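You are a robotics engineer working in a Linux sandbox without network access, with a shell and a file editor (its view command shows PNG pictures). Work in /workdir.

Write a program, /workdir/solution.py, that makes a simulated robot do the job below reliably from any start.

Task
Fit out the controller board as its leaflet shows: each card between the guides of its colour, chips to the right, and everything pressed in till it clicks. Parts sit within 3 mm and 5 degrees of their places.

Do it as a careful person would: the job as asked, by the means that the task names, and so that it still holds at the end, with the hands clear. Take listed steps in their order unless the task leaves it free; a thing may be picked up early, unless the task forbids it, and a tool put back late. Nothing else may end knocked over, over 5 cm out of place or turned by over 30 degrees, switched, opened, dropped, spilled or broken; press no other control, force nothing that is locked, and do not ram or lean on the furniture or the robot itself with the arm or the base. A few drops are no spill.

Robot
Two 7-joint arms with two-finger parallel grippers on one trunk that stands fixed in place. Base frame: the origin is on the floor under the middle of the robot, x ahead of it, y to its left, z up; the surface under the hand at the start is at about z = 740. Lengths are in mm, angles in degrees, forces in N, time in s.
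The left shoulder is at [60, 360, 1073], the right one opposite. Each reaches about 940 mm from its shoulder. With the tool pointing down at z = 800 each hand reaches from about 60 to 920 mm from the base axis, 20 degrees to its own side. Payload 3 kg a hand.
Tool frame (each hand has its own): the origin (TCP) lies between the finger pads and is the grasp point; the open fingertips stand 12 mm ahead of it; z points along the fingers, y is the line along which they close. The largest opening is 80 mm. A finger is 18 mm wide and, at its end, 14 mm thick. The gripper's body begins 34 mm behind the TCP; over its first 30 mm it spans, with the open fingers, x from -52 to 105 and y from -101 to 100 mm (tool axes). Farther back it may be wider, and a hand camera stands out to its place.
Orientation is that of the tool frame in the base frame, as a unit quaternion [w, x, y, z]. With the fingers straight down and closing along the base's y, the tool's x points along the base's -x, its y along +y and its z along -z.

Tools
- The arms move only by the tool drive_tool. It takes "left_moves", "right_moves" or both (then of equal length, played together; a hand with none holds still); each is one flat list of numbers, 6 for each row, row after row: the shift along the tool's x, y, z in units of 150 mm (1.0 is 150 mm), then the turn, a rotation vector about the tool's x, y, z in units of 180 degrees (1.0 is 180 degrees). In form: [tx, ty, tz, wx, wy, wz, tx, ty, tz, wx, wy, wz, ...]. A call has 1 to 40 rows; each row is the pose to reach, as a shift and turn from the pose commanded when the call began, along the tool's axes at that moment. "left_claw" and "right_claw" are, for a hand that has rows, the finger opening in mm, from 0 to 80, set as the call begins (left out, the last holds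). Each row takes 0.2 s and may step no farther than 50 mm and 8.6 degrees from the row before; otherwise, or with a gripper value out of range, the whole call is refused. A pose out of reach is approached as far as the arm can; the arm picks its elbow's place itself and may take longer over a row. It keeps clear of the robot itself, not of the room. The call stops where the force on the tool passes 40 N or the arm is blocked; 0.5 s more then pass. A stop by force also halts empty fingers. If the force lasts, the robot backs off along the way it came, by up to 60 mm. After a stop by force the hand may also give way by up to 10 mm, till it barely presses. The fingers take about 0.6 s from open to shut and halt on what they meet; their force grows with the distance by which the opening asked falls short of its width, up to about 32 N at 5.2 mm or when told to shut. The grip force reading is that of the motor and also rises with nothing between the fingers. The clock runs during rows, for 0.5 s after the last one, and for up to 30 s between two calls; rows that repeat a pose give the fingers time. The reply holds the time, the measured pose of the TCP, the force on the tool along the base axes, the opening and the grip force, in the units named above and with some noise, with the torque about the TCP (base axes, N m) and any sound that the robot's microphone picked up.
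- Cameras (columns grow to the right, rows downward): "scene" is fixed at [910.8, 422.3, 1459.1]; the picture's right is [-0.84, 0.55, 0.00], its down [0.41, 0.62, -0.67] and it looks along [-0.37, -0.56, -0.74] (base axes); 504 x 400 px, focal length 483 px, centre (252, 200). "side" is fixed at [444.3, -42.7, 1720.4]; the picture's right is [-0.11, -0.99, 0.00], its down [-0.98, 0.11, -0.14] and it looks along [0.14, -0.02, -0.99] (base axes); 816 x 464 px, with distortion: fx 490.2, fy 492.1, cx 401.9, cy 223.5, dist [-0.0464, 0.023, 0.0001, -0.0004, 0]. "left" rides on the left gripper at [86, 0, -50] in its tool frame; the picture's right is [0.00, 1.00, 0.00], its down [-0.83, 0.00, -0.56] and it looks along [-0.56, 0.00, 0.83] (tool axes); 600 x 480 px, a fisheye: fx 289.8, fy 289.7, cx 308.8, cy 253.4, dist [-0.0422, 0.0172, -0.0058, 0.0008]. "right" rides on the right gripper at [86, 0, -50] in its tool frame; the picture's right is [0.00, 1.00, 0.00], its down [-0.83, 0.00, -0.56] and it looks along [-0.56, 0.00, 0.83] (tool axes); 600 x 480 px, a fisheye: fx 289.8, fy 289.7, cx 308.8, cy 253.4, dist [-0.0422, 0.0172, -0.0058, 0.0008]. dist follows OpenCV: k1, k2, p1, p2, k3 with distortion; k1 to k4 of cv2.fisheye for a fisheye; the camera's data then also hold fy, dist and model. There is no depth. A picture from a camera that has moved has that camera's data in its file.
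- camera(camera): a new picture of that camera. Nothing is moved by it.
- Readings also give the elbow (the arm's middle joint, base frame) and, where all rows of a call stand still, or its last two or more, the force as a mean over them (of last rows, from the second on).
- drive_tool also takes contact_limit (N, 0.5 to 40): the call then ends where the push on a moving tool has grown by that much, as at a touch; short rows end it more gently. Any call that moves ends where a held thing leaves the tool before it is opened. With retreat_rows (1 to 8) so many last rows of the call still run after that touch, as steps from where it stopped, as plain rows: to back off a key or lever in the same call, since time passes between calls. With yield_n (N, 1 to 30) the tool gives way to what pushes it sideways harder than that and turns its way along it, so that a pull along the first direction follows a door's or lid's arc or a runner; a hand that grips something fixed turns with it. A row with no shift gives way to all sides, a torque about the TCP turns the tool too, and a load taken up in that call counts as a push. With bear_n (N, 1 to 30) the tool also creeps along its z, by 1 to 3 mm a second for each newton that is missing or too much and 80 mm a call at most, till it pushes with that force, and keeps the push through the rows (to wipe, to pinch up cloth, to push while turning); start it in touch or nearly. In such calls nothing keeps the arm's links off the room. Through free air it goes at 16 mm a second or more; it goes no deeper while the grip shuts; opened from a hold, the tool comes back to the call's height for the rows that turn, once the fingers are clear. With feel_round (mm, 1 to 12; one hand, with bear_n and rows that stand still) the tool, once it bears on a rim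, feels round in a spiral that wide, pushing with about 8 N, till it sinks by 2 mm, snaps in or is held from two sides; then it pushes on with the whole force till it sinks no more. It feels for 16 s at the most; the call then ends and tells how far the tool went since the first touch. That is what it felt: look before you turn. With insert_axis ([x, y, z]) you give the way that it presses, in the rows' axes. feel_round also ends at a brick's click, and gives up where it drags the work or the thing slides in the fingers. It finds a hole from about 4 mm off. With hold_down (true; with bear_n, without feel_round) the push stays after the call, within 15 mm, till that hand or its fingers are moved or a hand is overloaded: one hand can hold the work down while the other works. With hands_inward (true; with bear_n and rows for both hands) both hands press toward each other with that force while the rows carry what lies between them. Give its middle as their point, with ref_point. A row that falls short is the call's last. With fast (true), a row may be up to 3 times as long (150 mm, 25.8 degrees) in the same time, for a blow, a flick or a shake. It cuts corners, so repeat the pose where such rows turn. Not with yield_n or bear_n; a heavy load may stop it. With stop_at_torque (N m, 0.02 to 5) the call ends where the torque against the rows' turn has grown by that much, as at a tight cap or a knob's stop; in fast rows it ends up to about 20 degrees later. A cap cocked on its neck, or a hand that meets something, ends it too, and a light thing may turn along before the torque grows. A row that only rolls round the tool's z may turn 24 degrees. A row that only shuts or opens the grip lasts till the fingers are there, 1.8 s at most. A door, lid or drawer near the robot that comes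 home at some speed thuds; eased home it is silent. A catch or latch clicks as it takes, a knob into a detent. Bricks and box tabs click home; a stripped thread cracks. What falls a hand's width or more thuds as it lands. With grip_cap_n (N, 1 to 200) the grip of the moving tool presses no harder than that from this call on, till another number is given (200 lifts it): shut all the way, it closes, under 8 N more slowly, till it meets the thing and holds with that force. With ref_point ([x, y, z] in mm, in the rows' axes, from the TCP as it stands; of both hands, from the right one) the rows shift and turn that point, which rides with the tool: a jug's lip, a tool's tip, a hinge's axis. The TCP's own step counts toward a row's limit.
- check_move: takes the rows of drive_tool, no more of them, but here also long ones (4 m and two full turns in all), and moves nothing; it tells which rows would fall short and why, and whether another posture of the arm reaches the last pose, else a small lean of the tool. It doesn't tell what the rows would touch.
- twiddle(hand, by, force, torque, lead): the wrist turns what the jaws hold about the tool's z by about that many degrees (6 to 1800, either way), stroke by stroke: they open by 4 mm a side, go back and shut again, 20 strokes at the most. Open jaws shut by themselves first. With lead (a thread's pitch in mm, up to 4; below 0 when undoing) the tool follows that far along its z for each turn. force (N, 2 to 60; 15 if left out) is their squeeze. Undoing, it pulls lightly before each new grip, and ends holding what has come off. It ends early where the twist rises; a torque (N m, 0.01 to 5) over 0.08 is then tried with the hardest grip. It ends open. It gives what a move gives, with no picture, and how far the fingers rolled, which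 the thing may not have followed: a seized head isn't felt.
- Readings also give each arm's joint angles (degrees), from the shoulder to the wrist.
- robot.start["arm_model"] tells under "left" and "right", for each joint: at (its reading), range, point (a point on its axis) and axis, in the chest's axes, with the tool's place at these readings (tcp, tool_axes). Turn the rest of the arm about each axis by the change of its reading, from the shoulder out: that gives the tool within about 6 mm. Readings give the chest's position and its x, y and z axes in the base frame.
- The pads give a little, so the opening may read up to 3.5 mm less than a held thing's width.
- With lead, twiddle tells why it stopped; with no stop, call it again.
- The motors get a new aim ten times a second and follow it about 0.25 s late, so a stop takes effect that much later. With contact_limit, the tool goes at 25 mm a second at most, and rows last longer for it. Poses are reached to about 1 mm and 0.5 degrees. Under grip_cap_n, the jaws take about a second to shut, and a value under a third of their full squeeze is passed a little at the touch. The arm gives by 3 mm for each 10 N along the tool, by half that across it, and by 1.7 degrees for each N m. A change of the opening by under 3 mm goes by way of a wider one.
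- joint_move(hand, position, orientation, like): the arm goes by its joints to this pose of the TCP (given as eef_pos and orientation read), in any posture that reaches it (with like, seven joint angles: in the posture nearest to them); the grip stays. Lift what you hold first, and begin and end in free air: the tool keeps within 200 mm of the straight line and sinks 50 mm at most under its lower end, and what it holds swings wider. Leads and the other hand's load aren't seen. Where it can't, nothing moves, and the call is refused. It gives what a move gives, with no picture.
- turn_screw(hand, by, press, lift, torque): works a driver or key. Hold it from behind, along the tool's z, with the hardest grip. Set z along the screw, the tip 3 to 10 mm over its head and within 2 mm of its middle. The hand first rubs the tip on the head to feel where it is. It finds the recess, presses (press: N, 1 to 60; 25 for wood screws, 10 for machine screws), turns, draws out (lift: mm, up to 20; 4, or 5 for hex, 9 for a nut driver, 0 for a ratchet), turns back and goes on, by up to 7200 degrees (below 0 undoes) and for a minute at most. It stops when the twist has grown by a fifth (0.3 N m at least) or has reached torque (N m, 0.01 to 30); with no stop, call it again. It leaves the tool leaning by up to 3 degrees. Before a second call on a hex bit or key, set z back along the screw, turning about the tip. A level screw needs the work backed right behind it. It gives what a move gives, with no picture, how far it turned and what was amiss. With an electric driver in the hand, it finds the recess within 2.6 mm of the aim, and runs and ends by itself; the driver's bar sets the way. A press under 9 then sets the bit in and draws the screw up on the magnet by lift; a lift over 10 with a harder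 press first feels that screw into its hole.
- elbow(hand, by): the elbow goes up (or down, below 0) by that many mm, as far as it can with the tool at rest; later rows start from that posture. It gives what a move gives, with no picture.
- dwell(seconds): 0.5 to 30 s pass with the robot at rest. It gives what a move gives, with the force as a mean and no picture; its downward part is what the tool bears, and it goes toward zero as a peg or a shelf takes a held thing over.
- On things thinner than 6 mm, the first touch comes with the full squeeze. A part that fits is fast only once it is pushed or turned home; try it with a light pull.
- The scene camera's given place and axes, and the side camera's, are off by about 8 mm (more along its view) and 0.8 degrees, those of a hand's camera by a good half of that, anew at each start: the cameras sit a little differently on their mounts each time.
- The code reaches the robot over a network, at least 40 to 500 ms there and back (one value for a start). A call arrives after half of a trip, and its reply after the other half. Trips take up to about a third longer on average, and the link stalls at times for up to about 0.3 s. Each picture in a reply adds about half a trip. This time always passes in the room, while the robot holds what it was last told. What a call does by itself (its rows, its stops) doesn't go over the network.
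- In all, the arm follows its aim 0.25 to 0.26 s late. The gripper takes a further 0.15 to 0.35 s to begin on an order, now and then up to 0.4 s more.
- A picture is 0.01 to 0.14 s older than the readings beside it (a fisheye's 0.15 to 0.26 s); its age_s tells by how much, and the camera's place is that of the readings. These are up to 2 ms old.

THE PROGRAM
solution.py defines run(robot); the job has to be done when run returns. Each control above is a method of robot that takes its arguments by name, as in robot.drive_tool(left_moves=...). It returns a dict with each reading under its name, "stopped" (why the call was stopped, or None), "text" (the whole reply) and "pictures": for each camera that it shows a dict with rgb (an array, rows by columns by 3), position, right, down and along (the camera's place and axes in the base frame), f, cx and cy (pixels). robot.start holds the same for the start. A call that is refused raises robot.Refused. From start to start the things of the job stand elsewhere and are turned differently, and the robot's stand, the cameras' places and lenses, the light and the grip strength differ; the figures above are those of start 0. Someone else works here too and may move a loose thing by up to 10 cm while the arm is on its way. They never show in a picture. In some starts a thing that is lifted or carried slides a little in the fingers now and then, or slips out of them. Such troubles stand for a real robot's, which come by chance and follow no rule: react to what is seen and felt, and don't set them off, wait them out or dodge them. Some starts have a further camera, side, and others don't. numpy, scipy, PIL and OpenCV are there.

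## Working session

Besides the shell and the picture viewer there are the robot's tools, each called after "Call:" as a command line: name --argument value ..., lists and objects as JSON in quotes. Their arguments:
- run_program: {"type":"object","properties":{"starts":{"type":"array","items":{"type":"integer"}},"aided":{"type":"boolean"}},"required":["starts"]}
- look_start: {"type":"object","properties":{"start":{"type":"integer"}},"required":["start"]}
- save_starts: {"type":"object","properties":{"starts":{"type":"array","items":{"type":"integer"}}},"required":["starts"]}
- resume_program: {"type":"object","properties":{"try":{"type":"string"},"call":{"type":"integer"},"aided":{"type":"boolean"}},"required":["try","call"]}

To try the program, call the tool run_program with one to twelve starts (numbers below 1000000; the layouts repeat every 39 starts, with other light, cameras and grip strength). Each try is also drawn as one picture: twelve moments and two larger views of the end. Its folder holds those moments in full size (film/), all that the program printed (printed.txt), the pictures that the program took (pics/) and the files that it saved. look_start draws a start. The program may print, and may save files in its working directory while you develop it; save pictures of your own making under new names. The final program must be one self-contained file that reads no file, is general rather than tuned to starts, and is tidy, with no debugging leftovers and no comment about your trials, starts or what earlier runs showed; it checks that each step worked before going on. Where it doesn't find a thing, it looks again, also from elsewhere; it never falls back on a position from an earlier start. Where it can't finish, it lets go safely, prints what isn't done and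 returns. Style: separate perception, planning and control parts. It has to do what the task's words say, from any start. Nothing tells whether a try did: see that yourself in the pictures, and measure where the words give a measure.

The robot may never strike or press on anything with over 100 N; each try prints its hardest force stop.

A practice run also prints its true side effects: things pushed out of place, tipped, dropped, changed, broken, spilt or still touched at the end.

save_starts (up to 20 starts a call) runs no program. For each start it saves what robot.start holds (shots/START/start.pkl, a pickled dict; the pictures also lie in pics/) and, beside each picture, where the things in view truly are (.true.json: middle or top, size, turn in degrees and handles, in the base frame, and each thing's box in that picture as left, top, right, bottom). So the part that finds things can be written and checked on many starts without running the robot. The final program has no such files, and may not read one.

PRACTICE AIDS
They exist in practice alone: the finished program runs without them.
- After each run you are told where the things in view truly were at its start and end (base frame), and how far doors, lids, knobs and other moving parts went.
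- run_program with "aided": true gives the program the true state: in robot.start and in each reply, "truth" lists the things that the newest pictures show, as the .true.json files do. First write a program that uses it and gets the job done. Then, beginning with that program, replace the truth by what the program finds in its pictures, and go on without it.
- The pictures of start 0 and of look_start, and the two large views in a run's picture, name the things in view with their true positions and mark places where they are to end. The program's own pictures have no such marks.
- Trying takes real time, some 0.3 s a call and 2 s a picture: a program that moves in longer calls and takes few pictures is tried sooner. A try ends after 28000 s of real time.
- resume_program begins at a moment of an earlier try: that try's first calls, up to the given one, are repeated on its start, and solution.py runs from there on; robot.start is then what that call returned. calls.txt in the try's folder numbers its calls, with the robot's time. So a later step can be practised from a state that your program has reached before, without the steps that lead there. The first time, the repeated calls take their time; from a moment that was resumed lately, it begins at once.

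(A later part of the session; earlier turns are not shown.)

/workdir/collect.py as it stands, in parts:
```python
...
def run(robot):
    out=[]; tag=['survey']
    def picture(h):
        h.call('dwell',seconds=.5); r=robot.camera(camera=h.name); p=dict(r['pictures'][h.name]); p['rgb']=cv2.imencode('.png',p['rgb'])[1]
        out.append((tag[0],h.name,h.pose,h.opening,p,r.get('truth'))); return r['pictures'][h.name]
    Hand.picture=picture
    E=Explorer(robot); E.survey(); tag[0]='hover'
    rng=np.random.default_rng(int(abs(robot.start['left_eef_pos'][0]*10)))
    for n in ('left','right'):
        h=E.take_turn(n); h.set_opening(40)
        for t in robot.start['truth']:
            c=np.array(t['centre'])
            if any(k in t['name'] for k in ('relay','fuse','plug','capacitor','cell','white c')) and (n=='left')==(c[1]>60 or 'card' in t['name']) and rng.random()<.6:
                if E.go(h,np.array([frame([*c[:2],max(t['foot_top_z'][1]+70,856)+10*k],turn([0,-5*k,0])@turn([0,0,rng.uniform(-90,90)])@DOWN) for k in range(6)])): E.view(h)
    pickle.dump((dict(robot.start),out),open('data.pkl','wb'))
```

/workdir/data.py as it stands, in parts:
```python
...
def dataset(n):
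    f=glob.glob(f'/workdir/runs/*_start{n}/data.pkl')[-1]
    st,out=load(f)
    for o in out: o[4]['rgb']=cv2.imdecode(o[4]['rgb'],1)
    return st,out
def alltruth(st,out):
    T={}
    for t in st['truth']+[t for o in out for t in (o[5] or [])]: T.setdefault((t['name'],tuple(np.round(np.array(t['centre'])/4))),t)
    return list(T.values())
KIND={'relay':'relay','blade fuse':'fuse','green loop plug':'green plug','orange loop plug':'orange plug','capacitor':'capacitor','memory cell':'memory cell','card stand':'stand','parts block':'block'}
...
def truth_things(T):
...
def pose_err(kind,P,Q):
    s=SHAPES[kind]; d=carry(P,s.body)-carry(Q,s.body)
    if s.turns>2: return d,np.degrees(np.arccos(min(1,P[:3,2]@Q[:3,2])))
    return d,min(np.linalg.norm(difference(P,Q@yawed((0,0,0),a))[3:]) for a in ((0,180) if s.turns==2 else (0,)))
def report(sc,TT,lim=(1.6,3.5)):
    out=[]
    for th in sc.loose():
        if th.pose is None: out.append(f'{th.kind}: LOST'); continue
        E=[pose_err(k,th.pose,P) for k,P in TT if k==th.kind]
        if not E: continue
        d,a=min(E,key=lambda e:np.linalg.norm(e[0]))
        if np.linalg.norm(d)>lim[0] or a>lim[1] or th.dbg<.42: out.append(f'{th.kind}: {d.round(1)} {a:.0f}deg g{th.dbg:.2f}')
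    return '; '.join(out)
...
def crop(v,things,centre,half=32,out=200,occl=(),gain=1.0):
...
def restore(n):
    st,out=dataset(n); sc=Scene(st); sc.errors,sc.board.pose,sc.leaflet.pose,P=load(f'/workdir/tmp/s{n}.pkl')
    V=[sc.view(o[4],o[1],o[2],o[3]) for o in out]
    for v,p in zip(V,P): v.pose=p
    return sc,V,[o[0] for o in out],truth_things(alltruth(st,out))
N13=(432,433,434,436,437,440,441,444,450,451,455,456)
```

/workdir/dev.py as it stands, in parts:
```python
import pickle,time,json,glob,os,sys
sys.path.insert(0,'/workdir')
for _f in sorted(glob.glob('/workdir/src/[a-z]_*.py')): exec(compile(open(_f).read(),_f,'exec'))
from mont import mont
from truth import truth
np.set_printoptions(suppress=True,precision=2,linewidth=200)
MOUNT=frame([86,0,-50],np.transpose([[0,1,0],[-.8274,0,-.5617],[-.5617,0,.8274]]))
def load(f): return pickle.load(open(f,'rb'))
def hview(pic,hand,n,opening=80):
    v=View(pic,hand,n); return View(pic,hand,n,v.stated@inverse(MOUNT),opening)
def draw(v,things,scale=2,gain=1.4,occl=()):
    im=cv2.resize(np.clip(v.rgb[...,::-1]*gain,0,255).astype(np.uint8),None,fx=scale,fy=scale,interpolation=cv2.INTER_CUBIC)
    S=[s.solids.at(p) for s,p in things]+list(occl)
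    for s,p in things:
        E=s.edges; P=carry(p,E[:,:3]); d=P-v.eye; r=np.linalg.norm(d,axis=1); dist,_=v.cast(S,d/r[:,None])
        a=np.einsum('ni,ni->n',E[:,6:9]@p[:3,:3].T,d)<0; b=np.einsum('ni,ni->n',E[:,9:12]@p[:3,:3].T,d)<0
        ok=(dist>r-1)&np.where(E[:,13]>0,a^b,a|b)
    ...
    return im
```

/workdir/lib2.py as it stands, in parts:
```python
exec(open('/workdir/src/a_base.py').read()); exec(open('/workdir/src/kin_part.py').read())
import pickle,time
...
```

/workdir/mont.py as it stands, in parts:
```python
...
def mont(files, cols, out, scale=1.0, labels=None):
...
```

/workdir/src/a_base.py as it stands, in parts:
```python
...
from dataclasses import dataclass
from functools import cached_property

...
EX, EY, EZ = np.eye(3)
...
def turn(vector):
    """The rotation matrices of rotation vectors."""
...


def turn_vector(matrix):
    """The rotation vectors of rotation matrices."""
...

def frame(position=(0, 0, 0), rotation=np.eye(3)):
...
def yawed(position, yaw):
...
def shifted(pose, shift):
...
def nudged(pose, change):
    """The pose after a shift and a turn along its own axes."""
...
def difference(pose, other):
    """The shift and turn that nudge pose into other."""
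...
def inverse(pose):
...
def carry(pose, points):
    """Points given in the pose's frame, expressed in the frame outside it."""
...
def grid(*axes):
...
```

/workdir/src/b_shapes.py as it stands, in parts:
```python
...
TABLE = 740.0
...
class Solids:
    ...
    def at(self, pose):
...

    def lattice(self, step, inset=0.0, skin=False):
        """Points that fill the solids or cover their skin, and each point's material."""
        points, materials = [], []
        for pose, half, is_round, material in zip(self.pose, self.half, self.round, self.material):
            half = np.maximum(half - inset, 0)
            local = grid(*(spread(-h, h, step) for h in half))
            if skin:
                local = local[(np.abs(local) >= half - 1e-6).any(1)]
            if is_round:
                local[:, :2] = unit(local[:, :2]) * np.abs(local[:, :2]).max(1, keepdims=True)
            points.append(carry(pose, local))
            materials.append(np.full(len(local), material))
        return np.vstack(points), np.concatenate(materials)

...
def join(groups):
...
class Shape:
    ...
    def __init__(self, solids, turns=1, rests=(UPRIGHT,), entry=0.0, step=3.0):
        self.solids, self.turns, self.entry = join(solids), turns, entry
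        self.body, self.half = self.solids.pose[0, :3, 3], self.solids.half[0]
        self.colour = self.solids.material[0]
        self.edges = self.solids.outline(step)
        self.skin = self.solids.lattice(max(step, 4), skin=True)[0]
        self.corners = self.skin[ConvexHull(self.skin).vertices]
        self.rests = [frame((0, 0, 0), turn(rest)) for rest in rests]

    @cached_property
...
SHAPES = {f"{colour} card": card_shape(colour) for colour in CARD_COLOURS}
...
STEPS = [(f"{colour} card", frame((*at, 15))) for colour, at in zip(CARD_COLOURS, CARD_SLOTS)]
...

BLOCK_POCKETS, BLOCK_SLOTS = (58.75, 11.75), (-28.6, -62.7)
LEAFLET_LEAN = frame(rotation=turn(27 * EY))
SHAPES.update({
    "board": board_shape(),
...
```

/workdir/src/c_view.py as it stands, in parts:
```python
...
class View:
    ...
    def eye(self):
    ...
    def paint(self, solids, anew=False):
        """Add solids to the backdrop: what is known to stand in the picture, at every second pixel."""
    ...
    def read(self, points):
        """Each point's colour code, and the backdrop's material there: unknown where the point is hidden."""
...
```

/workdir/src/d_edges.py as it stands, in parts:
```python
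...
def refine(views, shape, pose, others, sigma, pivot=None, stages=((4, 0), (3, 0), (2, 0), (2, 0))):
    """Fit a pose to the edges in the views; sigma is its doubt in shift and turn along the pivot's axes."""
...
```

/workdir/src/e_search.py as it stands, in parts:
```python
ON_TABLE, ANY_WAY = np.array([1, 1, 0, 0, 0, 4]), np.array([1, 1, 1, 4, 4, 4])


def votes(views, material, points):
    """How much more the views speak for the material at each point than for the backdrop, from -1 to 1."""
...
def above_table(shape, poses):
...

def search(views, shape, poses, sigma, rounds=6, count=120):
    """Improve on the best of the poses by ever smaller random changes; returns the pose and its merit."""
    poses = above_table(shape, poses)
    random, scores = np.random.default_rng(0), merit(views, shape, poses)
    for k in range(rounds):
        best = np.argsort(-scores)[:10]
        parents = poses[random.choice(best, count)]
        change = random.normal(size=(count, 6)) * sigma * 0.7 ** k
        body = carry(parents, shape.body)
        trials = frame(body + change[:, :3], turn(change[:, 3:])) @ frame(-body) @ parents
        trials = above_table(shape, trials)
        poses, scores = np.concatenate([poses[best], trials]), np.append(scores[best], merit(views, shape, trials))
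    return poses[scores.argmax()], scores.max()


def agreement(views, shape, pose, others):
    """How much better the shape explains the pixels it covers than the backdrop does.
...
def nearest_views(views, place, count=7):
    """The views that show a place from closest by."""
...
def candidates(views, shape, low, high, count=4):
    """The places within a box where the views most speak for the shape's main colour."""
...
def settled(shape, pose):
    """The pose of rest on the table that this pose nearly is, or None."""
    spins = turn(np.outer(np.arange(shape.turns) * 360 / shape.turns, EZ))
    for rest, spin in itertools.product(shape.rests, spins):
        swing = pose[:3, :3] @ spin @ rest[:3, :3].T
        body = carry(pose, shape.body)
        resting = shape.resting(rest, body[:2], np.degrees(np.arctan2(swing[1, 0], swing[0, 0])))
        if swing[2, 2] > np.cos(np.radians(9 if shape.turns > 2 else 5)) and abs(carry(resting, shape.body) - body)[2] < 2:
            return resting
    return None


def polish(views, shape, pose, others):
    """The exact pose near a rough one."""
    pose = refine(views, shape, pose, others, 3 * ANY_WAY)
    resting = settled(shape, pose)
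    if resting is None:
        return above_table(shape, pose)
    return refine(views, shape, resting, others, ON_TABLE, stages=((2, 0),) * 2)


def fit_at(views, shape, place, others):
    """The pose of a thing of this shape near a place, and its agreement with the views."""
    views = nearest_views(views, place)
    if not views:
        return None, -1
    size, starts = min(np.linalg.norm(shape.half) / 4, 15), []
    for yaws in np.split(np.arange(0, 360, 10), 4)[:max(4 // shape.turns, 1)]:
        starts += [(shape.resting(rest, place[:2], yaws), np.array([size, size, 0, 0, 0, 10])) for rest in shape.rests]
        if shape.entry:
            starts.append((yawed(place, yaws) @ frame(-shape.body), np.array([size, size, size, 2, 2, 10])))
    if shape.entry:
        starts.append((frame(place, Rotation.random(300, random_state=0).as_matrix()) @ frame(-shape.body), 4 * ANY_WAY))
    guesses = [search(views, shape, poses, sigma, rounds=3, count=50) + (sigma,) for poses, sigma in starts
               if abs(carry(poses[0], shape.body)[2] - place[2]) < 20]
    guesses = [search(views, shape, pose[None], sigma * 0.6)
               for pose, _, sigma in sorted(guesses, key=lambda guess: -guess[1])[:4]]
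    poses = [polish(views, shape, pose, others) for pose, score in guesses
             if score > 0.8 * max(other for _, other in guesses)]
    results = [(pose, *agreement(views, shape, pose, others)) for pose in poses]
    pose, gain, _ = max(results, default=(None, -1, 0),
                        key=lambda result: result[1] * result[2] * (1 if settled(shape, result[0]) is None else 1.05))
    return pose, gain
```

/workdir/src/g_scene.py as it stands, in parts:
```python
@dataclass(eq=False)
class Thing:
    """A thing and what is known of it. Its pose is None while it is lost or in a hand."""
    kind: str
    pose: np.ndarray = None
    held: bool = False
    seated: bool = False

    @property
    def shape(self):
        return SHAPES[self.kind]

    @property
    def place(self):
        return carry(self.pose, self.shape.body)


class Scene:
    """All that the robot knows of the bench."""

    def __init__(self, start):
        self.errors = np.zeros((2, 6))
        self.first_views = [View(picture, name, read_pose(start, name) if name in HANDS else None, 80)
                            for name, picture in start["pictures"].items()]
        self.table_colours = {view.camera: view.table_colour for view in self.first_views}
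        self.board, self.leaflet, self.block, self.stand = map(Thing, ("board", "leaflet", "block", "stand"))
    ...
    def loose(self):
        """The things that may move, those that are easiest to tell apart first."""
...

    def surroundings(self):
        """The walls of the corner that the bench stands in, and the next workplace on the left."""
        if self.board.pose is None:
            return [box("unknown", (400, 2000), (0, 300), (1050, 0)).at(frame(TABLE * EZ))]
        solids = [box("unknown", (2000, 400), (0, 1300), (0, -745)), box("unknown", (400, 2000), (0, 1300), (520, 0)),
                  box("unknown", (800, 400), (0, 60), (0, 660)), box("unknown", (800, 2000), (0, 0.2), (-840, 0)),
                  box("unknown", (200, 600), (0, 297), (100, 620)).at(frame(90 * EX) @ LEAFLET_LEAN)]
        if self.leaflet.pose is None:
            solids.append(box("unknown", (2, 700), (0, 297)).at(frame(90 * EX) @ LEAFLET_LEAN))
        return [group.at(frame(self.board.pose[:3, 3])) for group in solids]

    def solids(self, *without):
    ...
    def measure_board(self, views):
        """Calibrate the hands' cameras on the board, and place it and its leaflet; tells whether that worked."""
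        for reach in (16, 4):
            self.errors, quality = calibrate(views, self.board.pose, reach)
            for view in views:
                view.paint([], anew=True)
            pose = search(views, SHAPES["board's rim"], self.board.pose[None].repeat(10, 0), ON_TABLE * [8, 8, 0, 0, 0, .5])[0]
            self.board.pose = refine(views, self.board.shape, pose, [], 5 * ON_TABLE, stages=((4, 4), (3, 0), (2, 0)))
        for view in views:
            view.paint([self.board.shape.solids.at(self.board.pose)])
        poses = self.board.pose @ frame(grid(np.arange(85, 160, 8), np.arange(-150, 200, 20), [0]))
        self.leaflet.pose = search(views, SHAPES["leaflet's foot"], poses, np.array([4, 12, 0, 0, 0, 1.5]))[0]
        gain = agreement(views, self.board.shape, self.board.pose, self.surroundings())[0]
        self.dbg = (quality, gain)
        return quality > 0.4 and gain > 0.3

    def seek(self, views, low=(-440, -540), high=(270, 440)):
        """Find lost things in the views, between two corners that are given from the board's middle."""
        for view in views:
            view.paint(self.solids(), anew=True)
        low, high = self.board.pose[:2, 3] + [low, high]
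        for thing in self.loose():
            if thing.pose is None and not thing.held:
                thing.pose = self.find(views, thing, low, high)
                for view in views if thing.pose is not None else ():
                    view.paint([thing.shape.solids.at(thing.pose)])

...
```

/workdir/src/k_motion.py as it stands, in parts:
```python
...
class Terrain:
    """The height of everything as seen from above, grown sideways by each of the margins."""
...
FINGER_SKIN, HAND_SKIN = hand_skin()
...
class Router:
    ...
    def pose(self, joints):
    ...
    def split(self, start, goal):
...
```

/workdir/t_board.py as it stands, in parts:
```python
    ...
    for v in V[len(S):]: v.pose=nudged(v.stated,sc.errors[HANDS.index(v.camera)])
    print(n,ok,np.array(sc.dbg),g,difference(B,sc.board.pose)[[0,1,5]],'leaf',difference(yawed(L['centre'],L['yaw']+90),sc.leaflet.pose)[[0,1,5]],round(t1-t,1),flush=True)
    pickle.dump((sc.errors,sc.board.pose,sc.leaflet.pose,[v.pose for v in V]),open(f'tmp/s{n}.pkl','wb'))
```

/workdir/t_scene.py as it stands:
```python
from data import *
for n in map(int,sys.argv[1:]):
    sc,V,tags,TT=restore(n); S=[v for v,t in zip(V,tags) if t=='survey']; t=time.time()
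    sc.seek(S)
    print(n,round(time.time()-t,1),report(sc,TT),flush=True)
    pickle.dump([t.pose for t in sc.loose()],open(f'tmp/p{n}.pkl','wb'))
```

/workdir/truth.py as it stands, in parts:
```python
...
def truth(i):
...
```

```bash
cd /workdir && cat > t_show.py <<'E'
from data import *
ims=[]
for a in sys.argv[1:]:
    n,kind,idx=a.split(':'); n=int(n); kind=kind.replace('_',' ')
    sc,V,tags,TT=restore(n); S=[v for v,t in zip(V,tags)]
    for t,p in zip(sc.loose(),load(f'tmp/p{n}.pkl')): t.pose=p
    for v in S: v.paint(sc.solids(),True)
    ths=[t for t in sc.loose() if t.kind==kind and t.pose is not None]
    def err(th):
        E=[(pose_err(k,th.pose,P),P) for k,P in TT if k==kind]
        return min(E,key=lambda e:np.linalg.norm(e[0][0]))
    ths.sort(key=lambda th:-err(th)[0][1]); th=ths[int(idx)]; Q=err(th)[1]
    print(a,turn_vector(th.pose),th.place,th.pose[:3,2],[ (t['centre'],t['yaw'],t['tilt'],t['foot_top_z']) for t in alltruth(*dataset(n)) if KIND.get(t['name'])==kind and np.linalg.norm(t['centre']-th.place)<30])
    vs=nearest_views(S,th.place,6)
    ims+=[crop(v,[(th.shape,th.pose),(th.shape,Q)] if k%2==0 else [],th.place,half=max(32,1.5*np.linalg.norm(th.shape.half))) for k,v in enumerate((vs*6)[:6])]
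mont(ims,6,'v/a.png')
E
python t_show.py 436:fuse:0 440:fuse:0 441:fuse:0 441:fuse:1 451:fuse:0 455:fuse:0
```

```text
436:fuse:0 [49.83 93.34 93.34] [ 748.63 -207.21  744.5 ] [0.83 0.56 0.  ] [([744.0, -210.0, 746.0], 90.0, 87, [739.0, 753.0])]
440:fuse:0 [ 89.38 -28.72 -18.35] [622.47  -1.19 746.53] [-0.5  -0.87 -0.06] [([625.0, 3.0, 747.0], 0.0, 93, [740.0, 753.0])]
441:fuse:0 [108.37  -3.52  -4.71] [ 687.51 -195.18  747.8 ] [-0.09 -0.94 -0.32] [([688.0, -190.0, 749.0], 90.0, 108, [740.0, 758.0])]
441:fuse:1 [-81.11 -92.27  62.38] [632.16 -22.85 748.19] [-0.91 -0.13 -0.38] [([636.0, -22.0, 750.0], 8.0, 112, [740.0, 760.0])]
451:fuse:0 [79.   41.33 49.73] [ 725.29 -144.    746.13] [ 0.85 -0.52  0.08] [([721.0, -141.0, 746.0], 180.0, 84, [739.0, 753.0])]
455:fuse:0 [76.81 63.95 73.75] [ 685.38 -199.74  746.71] [ 1.   -0.03 -0.01] [([680.0, -200.0, 747.0], 90.0, 90, [740.0, 754.0])]
```

View /workdir/v/a.png

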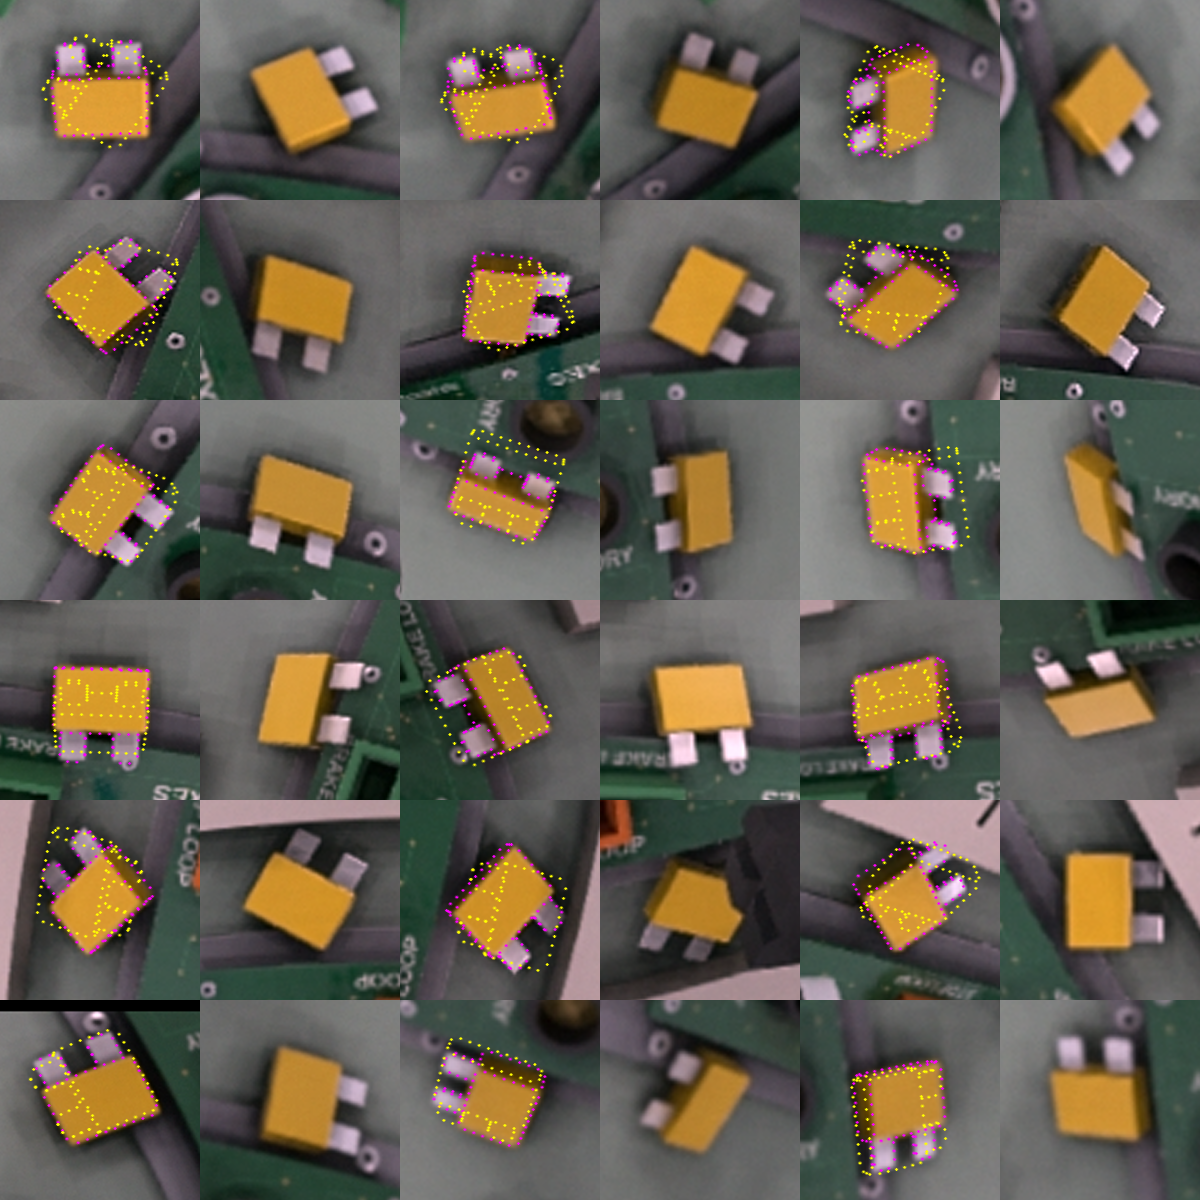

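```bash
cd /workdir && python t_show.py 433:green_plug:0 437:green_plug:0 432:white_card:0 456:red_card:0 451:stand:0 ; python - <<'E'
from data import *
R=[]
for i in range(39):
    T=truth(i); s=[t for t in T if t['name']=='card stand']
    if not s: continue
    S=yawed([*s[0]['centre'][:2],TABLE],s[0]['yaw']+90)
    for k,P in truth_things(T):
        if 'card' in k: d=difference(S,P); R.append([k=='white card',d[0],(d[1]+18)%36-18,*d[2:]])
R=np.array(R)
for w in (0,1): print(R[R[:,0]==w].mean(0),R[R[:,0]==w].std(0))
print([(t['tilt'],t['yaw']) for t in truth(0) if 'card' in t['name']])
E
```

```text
433:green_plug:0 [-12.48  89.37  12.48] [ 930.75 -225.56  756.5 ] [0.96 0.27 0.  ] [([929.0, -228.0, 759.0], 12.0, 0, [740.0, 778.0])]
437:green_plug:0 [ 6.25  4.18 96.36] [714.37 -98.76 760.83] [ 0.11 -0.02  0.99] []
432:white_card:0 [ -0.89  -3.96 173.96] [559.92  76.26 821.29] [-0.01 -0.04  1.  ] []
456:red_card:0 [35.96  3.25 -6.35] [605.21  16.85 811.91] [ 0.02 -0.59  0.81] [([605.0, 16.0, 787.0], -90.0, 3, [745.0, 829.0])]
451:stand:0 [   0.     -0.   -177.78] [674.84 122.82 753.5 ] [-0.  0.  1.] [([675.0, 125.0, 753.0], -88.0, 0, [740.0, 767.0])]
[ 0.    0.05  0.35  5.14  3.    0.   -0.  ] [0.   0.46 0.46 0.   0.   0.   0.  ]
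[ 1.    0.05  0.29  5.06  3.    0.   -0.  ] [0.   0.22 0.32 0.   0.   0.   0.  ]
[(3, -89.0), (0, -89.0), (3, -89.0), (3, -89.0), (3, -89.0), (3, -89.0)]
```

View /workdir/v/a.png

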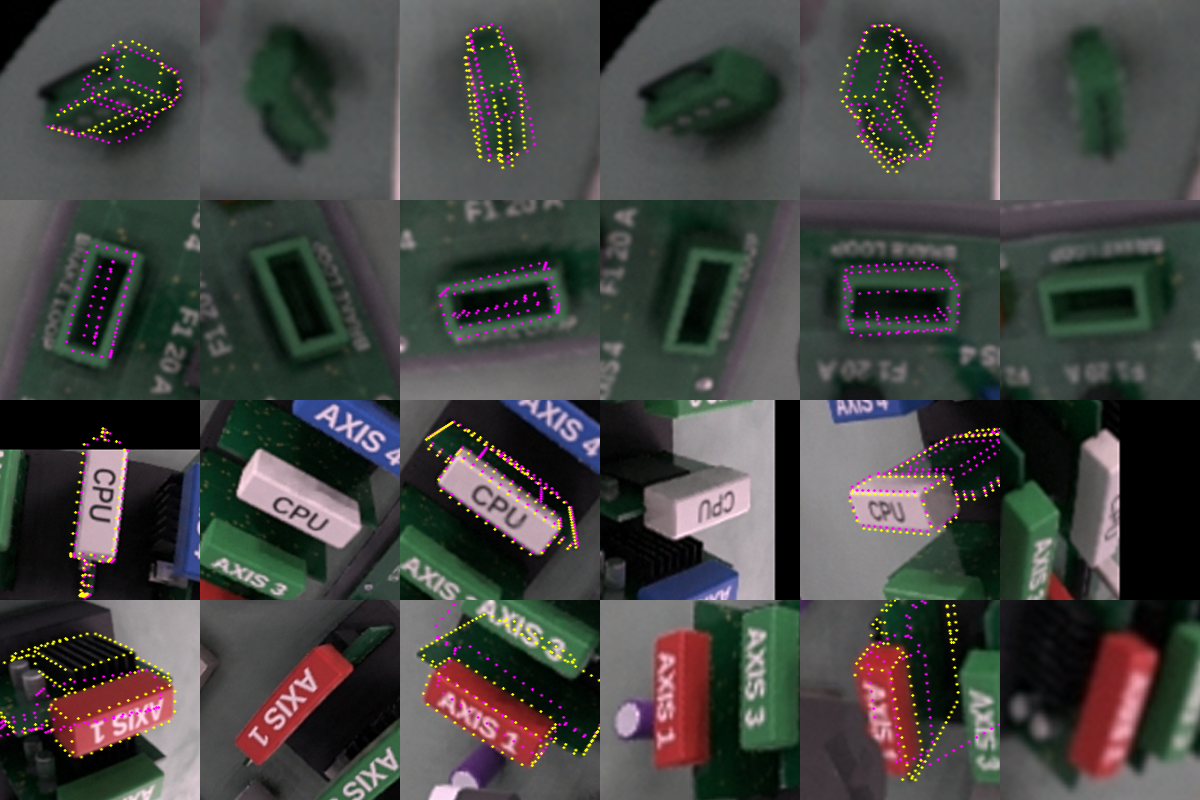

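```bash
cd /workdir && grep -h -m3 -i "heard" runs/010_start0/printed.txt | cut -c1-900; python - <<'E'
from data import *
print(len(HAND_SKIN),len(FINGER_SKIN))
sc,V,tags,TT=restore(432)
for t,p in zip(sc.loose(),load('tmp/p432.pkl')): t.pose=p
t=time.time(); T=Terrain(sc.solids()); print(time.time()-t)
t=time.time(); V[0].paint(sc.solids(),True); print(time.time()-t)
print([k for k in dataset(432)[0]])
for n in N13:
    sc,V,tags,TT=restore(n); S=[v for v,t in zip(V,tags) if t=='survey']
    for t,p in zip(sc.loose(),load(f'tmp/p{n}.pkl')): t.pose=p
    for t in sc.parts[:5]: t.pose=[P for k,P in TT if k==t.kind][0]
    for v in S: v.paint(sc.solids(),True)
    out=[]
    for t in sc.parts[:5]:
        o=sc.solids(t); vs=nearest_views(S,t.place+[0,0,10]); f=t.pose@yawed((0,0,0),180)
        a,b=(agreement(vs,t.shape,polish(vs,t.shape,p,o),o) for p in (t.pose,f))
        out.append('%.2f/%.2f r%.2f'%(a[0],b[0],b[0]*b[1]/a[0]/a[1]))
    print(n,out)
E
```

```text
  52.4 feel     [738.  134.9 834.8] err [0. 0. 0.] F [-1.3, 0.0, -0.2] w 12.2 the left tool went since the first touch: [-0.2, -1.5, -43.8] heard: snap stopped in row 2 (left hand): it sank and bears again, or is held from two sides; the commanded pose is now the measured one
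1069 464
0.12831711769104004
0.18021202087402344
['stopped', 'text', 't', 'left_eef_pos', 'left_orientation', 'left_wrist_force', 'left_torque', 'left_grip_width', 'left_grasp_force', 'left_joint angles', 'left_elbow', 'right_eef_pos', 'right_orientation', 'right_wrist_force', 'right_torque', 'right_grip_width', 'right_grasp_force', 'right_joint angles', 'right_elbow', 'chest position', 'chest axes', 'truth', 'pictures', 'arm_model']
432 ['0.62/0.60 r0.91', '0.50/0.42 r0.76', '0.59/0.47 r0.85', '0.45/0.43 r0.80', '0.52/0.43 r0.83']
433 ['0.59/0.54 r0.91', '0.50/0.35 r0.70', '0.60/0.50 r0.90', '0.43/0.39 r0.80', '0.43/0.35 r0.85']
434 ['0.57/0.51 r0.89', '0.48/0.34 r0.72', '0.57/0.46 r0.85', '0.39/0.32 r0.75', '0.45/0.36 r0.83']
436 ['0.62/0.46 r0.83', '0.55/0.38 r0.68', '0.52/0.33 r0.76', '0.42/0.30 r0.69', '0.44/0.27 r0.73']
437 ['0.53/0.46 r0.89', '0.48/0.33 r0.70', '0.57/0.50 r0.92', '0.40/0.29 r0.70', '0.43/0.39 r0.91']
440 ['0.58/0.48 r0.91', '0.47/0.35 r0.73', '0.53/0.42 r0.89', '0.41/0.33 r0.82', '0.45/0.33 r0.85']
441 ['0.62/0.52 r0.86', '0.53/0.38 r0.67', '0.56/0.45 r0.89', '0.42/0.35 r0.73', '0.47/0.32 r0.75']
444 ['0.59/0.54 r0.94', '0.53/0.36 r0.72', '0.56/0.49 r0.91', '0.46/0.39 r0.76', '0.49/0.40 r0.88']
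450 ['0.55/0.46 r0.86', '0.52/0.41 r0.76', '0.56/0.49 r0.86', '0.39/0.28 r0.70', '0.46/0.33 r0.75']
451 ['0.55/0.51 r0.97', '0.49/0.35 r0.75', '0.61/0.49 r0.90', '0.43/0.33 r0.76', '0.48/0.38 r0.87']
455 ['0.61/0.55 r0.88', '0.56/0.41 r0.71', '0.47/0.25 r0.65', '0.47/0.43 r0.76', '0.47/0.26 r0.63']
456 ['0.65/0.67 r0.93', '0.51/0.40 r0.77', '0.69/0.70 r0.99', '0.47/0.45 r0.84', '0.55/0.54 r0.93']
```

```bash
cd /workdir && python - <<'E'
import re
def sub(f,a,b,n=1):
    s=open(f).read(); assert a in s,(f,a); open(f,'w').write(s.replace(a,b,n))
sub('src/a_base.py','from functools import cached_property','from functools import cached_property, lru_cache')
sub('src/b_shapes.py','''    def lattice(self''','''    def contains(self, point):
        return (np.abs(carry(inverse(self.pose), point)) < self.half).all(1).any()

    def lattice(self''')
sub('src/b_shapes.py','''        self.rests = [frame((0, 0, 0), turn(rest)) for rest in rests]
''','''        self.rests = frame(rotation=turn(rests))
        self.spins = yawed((0, 0, 0), np.arange(turns) * 360 / turns)
''')
sub('src/b_shapes.py','''BLOCK_POCKETS, BLOCK_SLOTS = (58.75, 11.75), (-28.6, -62.7)
''','''BLOCK_POCKETS, BLOCK_SLOTS = (58.75, 11.75), (-28.6, -62.7)
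STAND_SLOTS, SLOT_FLOOR, CARD_LEAN = range(-72, 73, 36), 5, frame(rotation=turn(3 * EX))
''')
sub('src/e_search.py','''ON_TABLE, ANY_WAY = np.array([1, 1, 0, 0, 0, 4]), np.array([1, 1, 1, 4, 4, 4])
''','''# How freely a thing can shift and turn: lying on the table, standing in a slot, between the fingers, or anywhere.
ON_TABLE, IN_SLOT = np.array([1, 1, 0, 0, 0, 4]), np.array([1, 1, 0.05, 0.1, 0.1, 1])
IN_HAND, ANY_WAY = np.array([1, 0, 1, 0, 3, 0]), np.array([1, 1, 1, 4, 4, 4])
''')
sub('src/e_search.py','def search(views, shape, poses, sigma, rounds=6, count=120):','def search(views, shape, poses, sigma, rounds=6, count=120, axes=np.eye(3)):')
sub('src/e_search.py','''        change = random.normal(size=(count, 6)) * sigma * 0.7 ** k
        body = carry(parents, shape.body)
        trials = frame(body + change[:, :3], turn(change[:, 3:])) @ frame(-body) @ parents
        trials = above_table(shape, trials)
''','''        pivots = frame(carry(parents, shape.body), axes)
        trials = nudged(pivots, random.normal(size=(count, 6)) * sigma * 0.7 ** k) @ inverse(pivots) @ parents
        trials = above_table(shape, trials)
''')
sub('src/e_search.py','''    spins = turn(np.outer(np.arange(shape.turns) * 360 / shape.turns, EZ))
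    for rest, spin in itertools.product(shape.rests, spins):
        swing = pose[:3, :3] @ spin @ rest[:3, :3].T
        body = carry(pose, shape.body)
        resting = shape.resting(rest, body[:2], np.degrees(np.arctan2(swing[1, 0], swing[0, 0])))
        if swing[2, 2] > np.cos(np.radians(9 if shape.turns > 2 else 5)) and abs(carry(resting, shape.body) - body)[2] < 2:
            return resting
    return None
''','''    body = carry(pose, shape.body)
    for rest, spin in itertools.product(shape.rests, shape.spins):
        swing = pose @ spin @ inverse(rest)
        if swing[2, 2] > np.cos(np.radians(9 if shape.turns > 2 else 5)):
            resting = shape.resting(rest, body[:2], np.degrees(np.arctan2(swing[1, 0], swing[0, 0])))
            return resting if abs(carry(resting, shape.body) - body)[2] < 2 else None
    return None


def freedom(shape, pose):
    """How a thing that stays put in this pose may be off it."""
    if settled(shape, pose) is not None:
        return ON_TABLE
    return IN_SLOT if pose[2, 2] > 0.997 else ANY_WAY / 3


def best_of(views, shape, poses, others, favour):
    """The pose that agrees best with the views, each weighed by its favour, and its gain."""
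    gains, areas = np.transpose([agreement(views, shape, pose, others) for pose in poses])
    best = (gains * areas * favour).argmax()
    return poses[best], gains[best]
''')
s=open('src/e_search.py').read()
s=s[:s.index('    results = [(pose, *agreement')]+'''    favour = [1 if settled(shape, pose) is None else 1.08 if pose[2, 2] < 0.9 else 1.15 for pose in poses]
    return best_of(views, shape, poses, others, favour) if poses else (None, -1)
'''
s=s.replace('''        starts.append((frame(place, Rotation.random(300, random_state=0).as_matrix()) @ frame(-shape.body), 4 * ANY_WAY))
''','''        tumbled = frame(place, Rotation.random(300, random_state=0).as_matrix())
        starts.append((tumbled @ frame(-shape.body), 4 * ANY_WAY))
''')
open('src/e_search.py','w').write(s)

s=open('src/g_scene.py').read()
head='''@dataclass(eq=False)
class Thing:
    """A thing and what is known of it. Its pose is None while it is lost or in a hand."""
    kind: str
    pose: np.ndarray = None
    last_seen: np.ndarray = None
    held: bool = False
    step: int = None
    seated: bool = False

    @property
    def shape(self):
        return SHAPES[self.kind]

    @property
    def place(self):
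        return carry(self.pose, self.shape.body)

    def lose(self, place=None):
        self.last_seen = self.place if place is None else place
        self.pose, self.held, self.step, self.seated = None, False, None, False


'''
s=head+s[s.index('class Scene:'):s.index('    def seek(')]
s=s.replace("        self.dbg = (quality, gain)\n","")
s=s.replace('''    def surroundings(self):''','''    def lost(self):
        return [thing for thing in self.loose() if thing.pose is None and not thing.held]

    def socket(self, step):
        return self.board.pose @ STEPS[step][1]

    def slots(self, kind):
        """The stand or block that can hold such a part upright, and the part's poses in its slots."""
        if "card" in kind and self.stand.pose is not None:
            chips_right = yawed((0, 0, 0), 0 if self.stand.pose[1, 1] > 0 else 180)
            return self.stand, [frame((0, y, SLOT_FLOOR)) @ chips_right @ CARD_LEAN for y in STAND_SLOTS]
        if kind == "fuse" and self.block.pose is not None:
            return self.block, [frame((0, y, SLOT_FLOOR)) for y in BLOCK_SLOTS]
        return None, []

    def surroundings(self):''')
s=s.replace('''            pose = search(views, SHAPES["board's rim"], self.board.pose[None].repeat(10, 0), ON_TABLE * [8, 8, 0, 0, 0, .5])[0]
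''','''            pose = search(views, SHAPES["board's rim"], self.board.pose[None], np.array([8, 8, 0, 0, 0, 2]))[0]
''')
s+='''    def seek(self, views, nearby=False):
        """Find the lost things in the views, all over the bench or only near where they were."""
        for view in views:
            view.paint(self.solids(), anew=True)
        found = []
        for thing in self.lost():
            corners = self.board.pose[:2, 3] + [(-440, -540), (270, 440)]
            if nearby and thing.last_seen is not None:
                corners = np.clip(thing.last_seen[:2] + [[-170], [170]], *corners)
            thing.pose = self.find_in_slots(views, thing)
            if thing.pose is None:
                thing.pose = self.find(views, thing, *corners)
            if thing.pose is not None:
                found.append(thing)
                for view in views:
                    view.paint([thing.shape.solids.at(thing.pose)])
        for thing in found:
            self.measure(nearest_views(views, thing.place + 15 * EZ) or views, thing)
            self.note_socket(thing)

    def find_in_slots(self, views, thing):
        holder, slots = self.slots(thing.kind)
        if not slots:
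            return None
        views, others, shape = nearest_views(views, holder.place + 80 * EZ), self.solids(), thing.shape
        slots = holder.pose @ np.array(slots)
        support = votes(views, shape.colour, carry(slots, shape.body + grid((-8, 0, 8), (-3, 3), [4]))) if views else 0
        if np.max(support) < 0.2:
            return None
        pose = search(views, shape, slots[None, support.mean(1).argmax()], np.array([2, 2, 0, 0, 0, 0]), rounds=3)[0]
        pose = refine(views, shape, pose, others, 2 * IN_SLOT)
        return pose if agreement(views, shape, pose, others)[0] > (0.25 if holder is self.stand else 0.6) else None

    def find(self, views, thing, low, high):
        """The best fit at the places whose colour suggests the thing, or None."""
        layers = [(TABLE + 4, TABLE + 38), (TABLE + 38, TABLE + 66), (TABLE + 70, TABLE + 95)]
        others, best, most = self.solids(), None, 0.3
        for bottom, top in layers:
            for place in candidates(views, thing.shape, (*low, bottom), (*high, top)):
                pose, gain = fit_at(views, thing.shape, place, others)
                if gain > most and not join(others).contains(carry(pose, thing.shape.body)):
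                    best, most = pose, gain
                if most > (0.5 if thing.shape.turns > 1 else 0.4):
                    return best
        return best

    def measure(self, views, thing):
        """Refine a thing's pose now that its neighbours are known; a card may turn out to face the other way."""
        shape, others, sigma = thing.shape, self.solids(thing), 2 * freedom(thing.shape, thing.pose)
        poses = [thing.pose, thing.pose @ yawed((0, 0, 0), 180)][:1 + ("card" in thing.kind)]
        poses = [refine(views, shape, pose, others, sigma, stages=((4, 3), (2, 0), (2, 0))) for pose in poses]
        thing.pose = best_of(views, shape, poses, others, [1.03, 1][:len(poses)])[0]

    def note_socket(self, thing):
        """Mark a part that stands in a socket of its kind."""
        for step, (kind, _) in enumerate(STEPS):
            offs = difference(self.socket(step), thing.pose @ thing.shape.spins)
            within = np.abs(offs) < [3, 3, min(thing.shape.entry - 1, 20), 8, 8, 10]
            if kind == thing.kind and within.all(1).any():
                thing.step = step

    def review(self, view, target=None):
        """Lose what a new view doesn't show in its place, and refine the target; tells whether all is there."""
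        gone = []
        for thing in self.loose():
            if thing.pose is None or thing.seated or np.linalg.norm(thing.place - view.eye) > 330:
                continue
            pose, gain, area = thing.pose, *agreement([view], thing.shape, thing.pose, self.solids(thing))
            if thing is target and area > 40:
                pose, gain = self.track(view, thing)
            if (gain < 0.1 and area > 40) if thing is target else (gain < -0.1 and area > 150):
                gone.append(thing)
            thing.pose = pose
        for thing in gone:
            thing.lose()
        return not gone

    def track(self, view, thing):
        """A thing's pose in one view, and its gain, which is -1 if it has clearly moved."""
        shape, others, sigma = thing.shape, self.solids(thing), freedom(thing.shape, thing.pose)
        view.paint(others, anew=True)
        moved = search([view], shape, thing.pose[None], np.array([5, 5, 0, 0, 0, 6 * (shape.turns < 3)]))[0]
        poses = [refine([view], shape, pose, others, sigma, stages=((3, 3), (2, 0), (2, 0)))
                 for pose in (thing.pose, moved)]
        pose, gain = best_of([view], shape, poses, others, (1.1, 1))
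        return pose, gain if np.linalg.norm(carry(pose, shape.body) - thing.place) < 5 else -1

    def grip_on(self, view, shape, tool, grip):
        """The tool's pose in the frame of what it holds, as a view shows it, or None if it isn't there."""
        others, expected = self.solids(), tool @ inverse(grip)
        view.paint(others, anew=True)
        slid = search([view], shape, expected[None], 4 * IN_HAND, axes=tool[:3, :3])[0]
        poses = [refine([view], shape, pose, others, doubt * IN_HAND, tool)
                 for pose, doubt in ((expected, 0.5), (slid, 2))]
        pose, gain = best_of([view], shape, poses, others, (1.05, 1))
        return inverse(pose) @ tool if gain > 0.05 else None

    def heights(self, views):
        """How far each part in a socket stands above its place; NaN where the views show that it isn't there."""
        heights = {}
        for part in [part for part in self.parts if part.step is not None]:
            shape, others, socket = part.shape, self.solids(part), self.socket(part.step)
            poses = [refine(views, shape, shifted(socket, rise * EZ), others, 0.3 * IN_SLOT + [0, 0, 3, 0, 0, 0])
                     for rise in (0, 7)]
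            pose, gain = best_of(views, shape, poses, others, (1.02, 1))
            heights[part] = np.nan if gain < -0.1 else pose[2, 3] - socket[2, 3]
        return heights
'''
open('src/g_scene.py','w').write(s)
sub('data.py',"""        if np.linalg.norm(d)>lim[0] or a>lim[1] or th.dbg<.42: out.append(f'{th.kind}: {d.round(1)} {a:.0f}deg g{th.dbg:.2f}')""","""        if th.kind=='fuse' and a>20 and np.linalg.norm(d)<12: continue
        if np.linalg.norm(d)>lim[0] or a>lim[1] or th.step is not None: out.append(f'{th.kind}: {d.round(1)} {a:.0f}deg')""")
sub('t_board.py','np.array(sc.dbg),','')
E
time ./par.sh t_scene.py $(cat N13)
```

```text
432 28.4 fuse: [1.8 0.6 0.5] 0deg; relay: [271.9  78.8 -17. ] 91deg
433 24.6 fuse: [-1.1 -1.2  0.5] 0deg
434 28.3 
436 23.0 
437 30.7 
440 23.7 
441 22.5 
444 30.9 memory cell: [ 0.7 -1.8  0. ] 0deg; capacitor: [ 1.2 -1.1  0. ] 0deg; relay: [ 314.3 -180.1  -17. ] 91deg
450 24.3 
451 25.4 capacitor: [ 1.7 -0.6  0. ] 0deg
455 30.1 
456 25.5 stand: [-0.2 -1.9 -0. ] 0deg; green card: [ 0.3 -1.1 -1.8] 2deg
real	2m40.989s
user	5m18.490s
sys	0m0.913s
```

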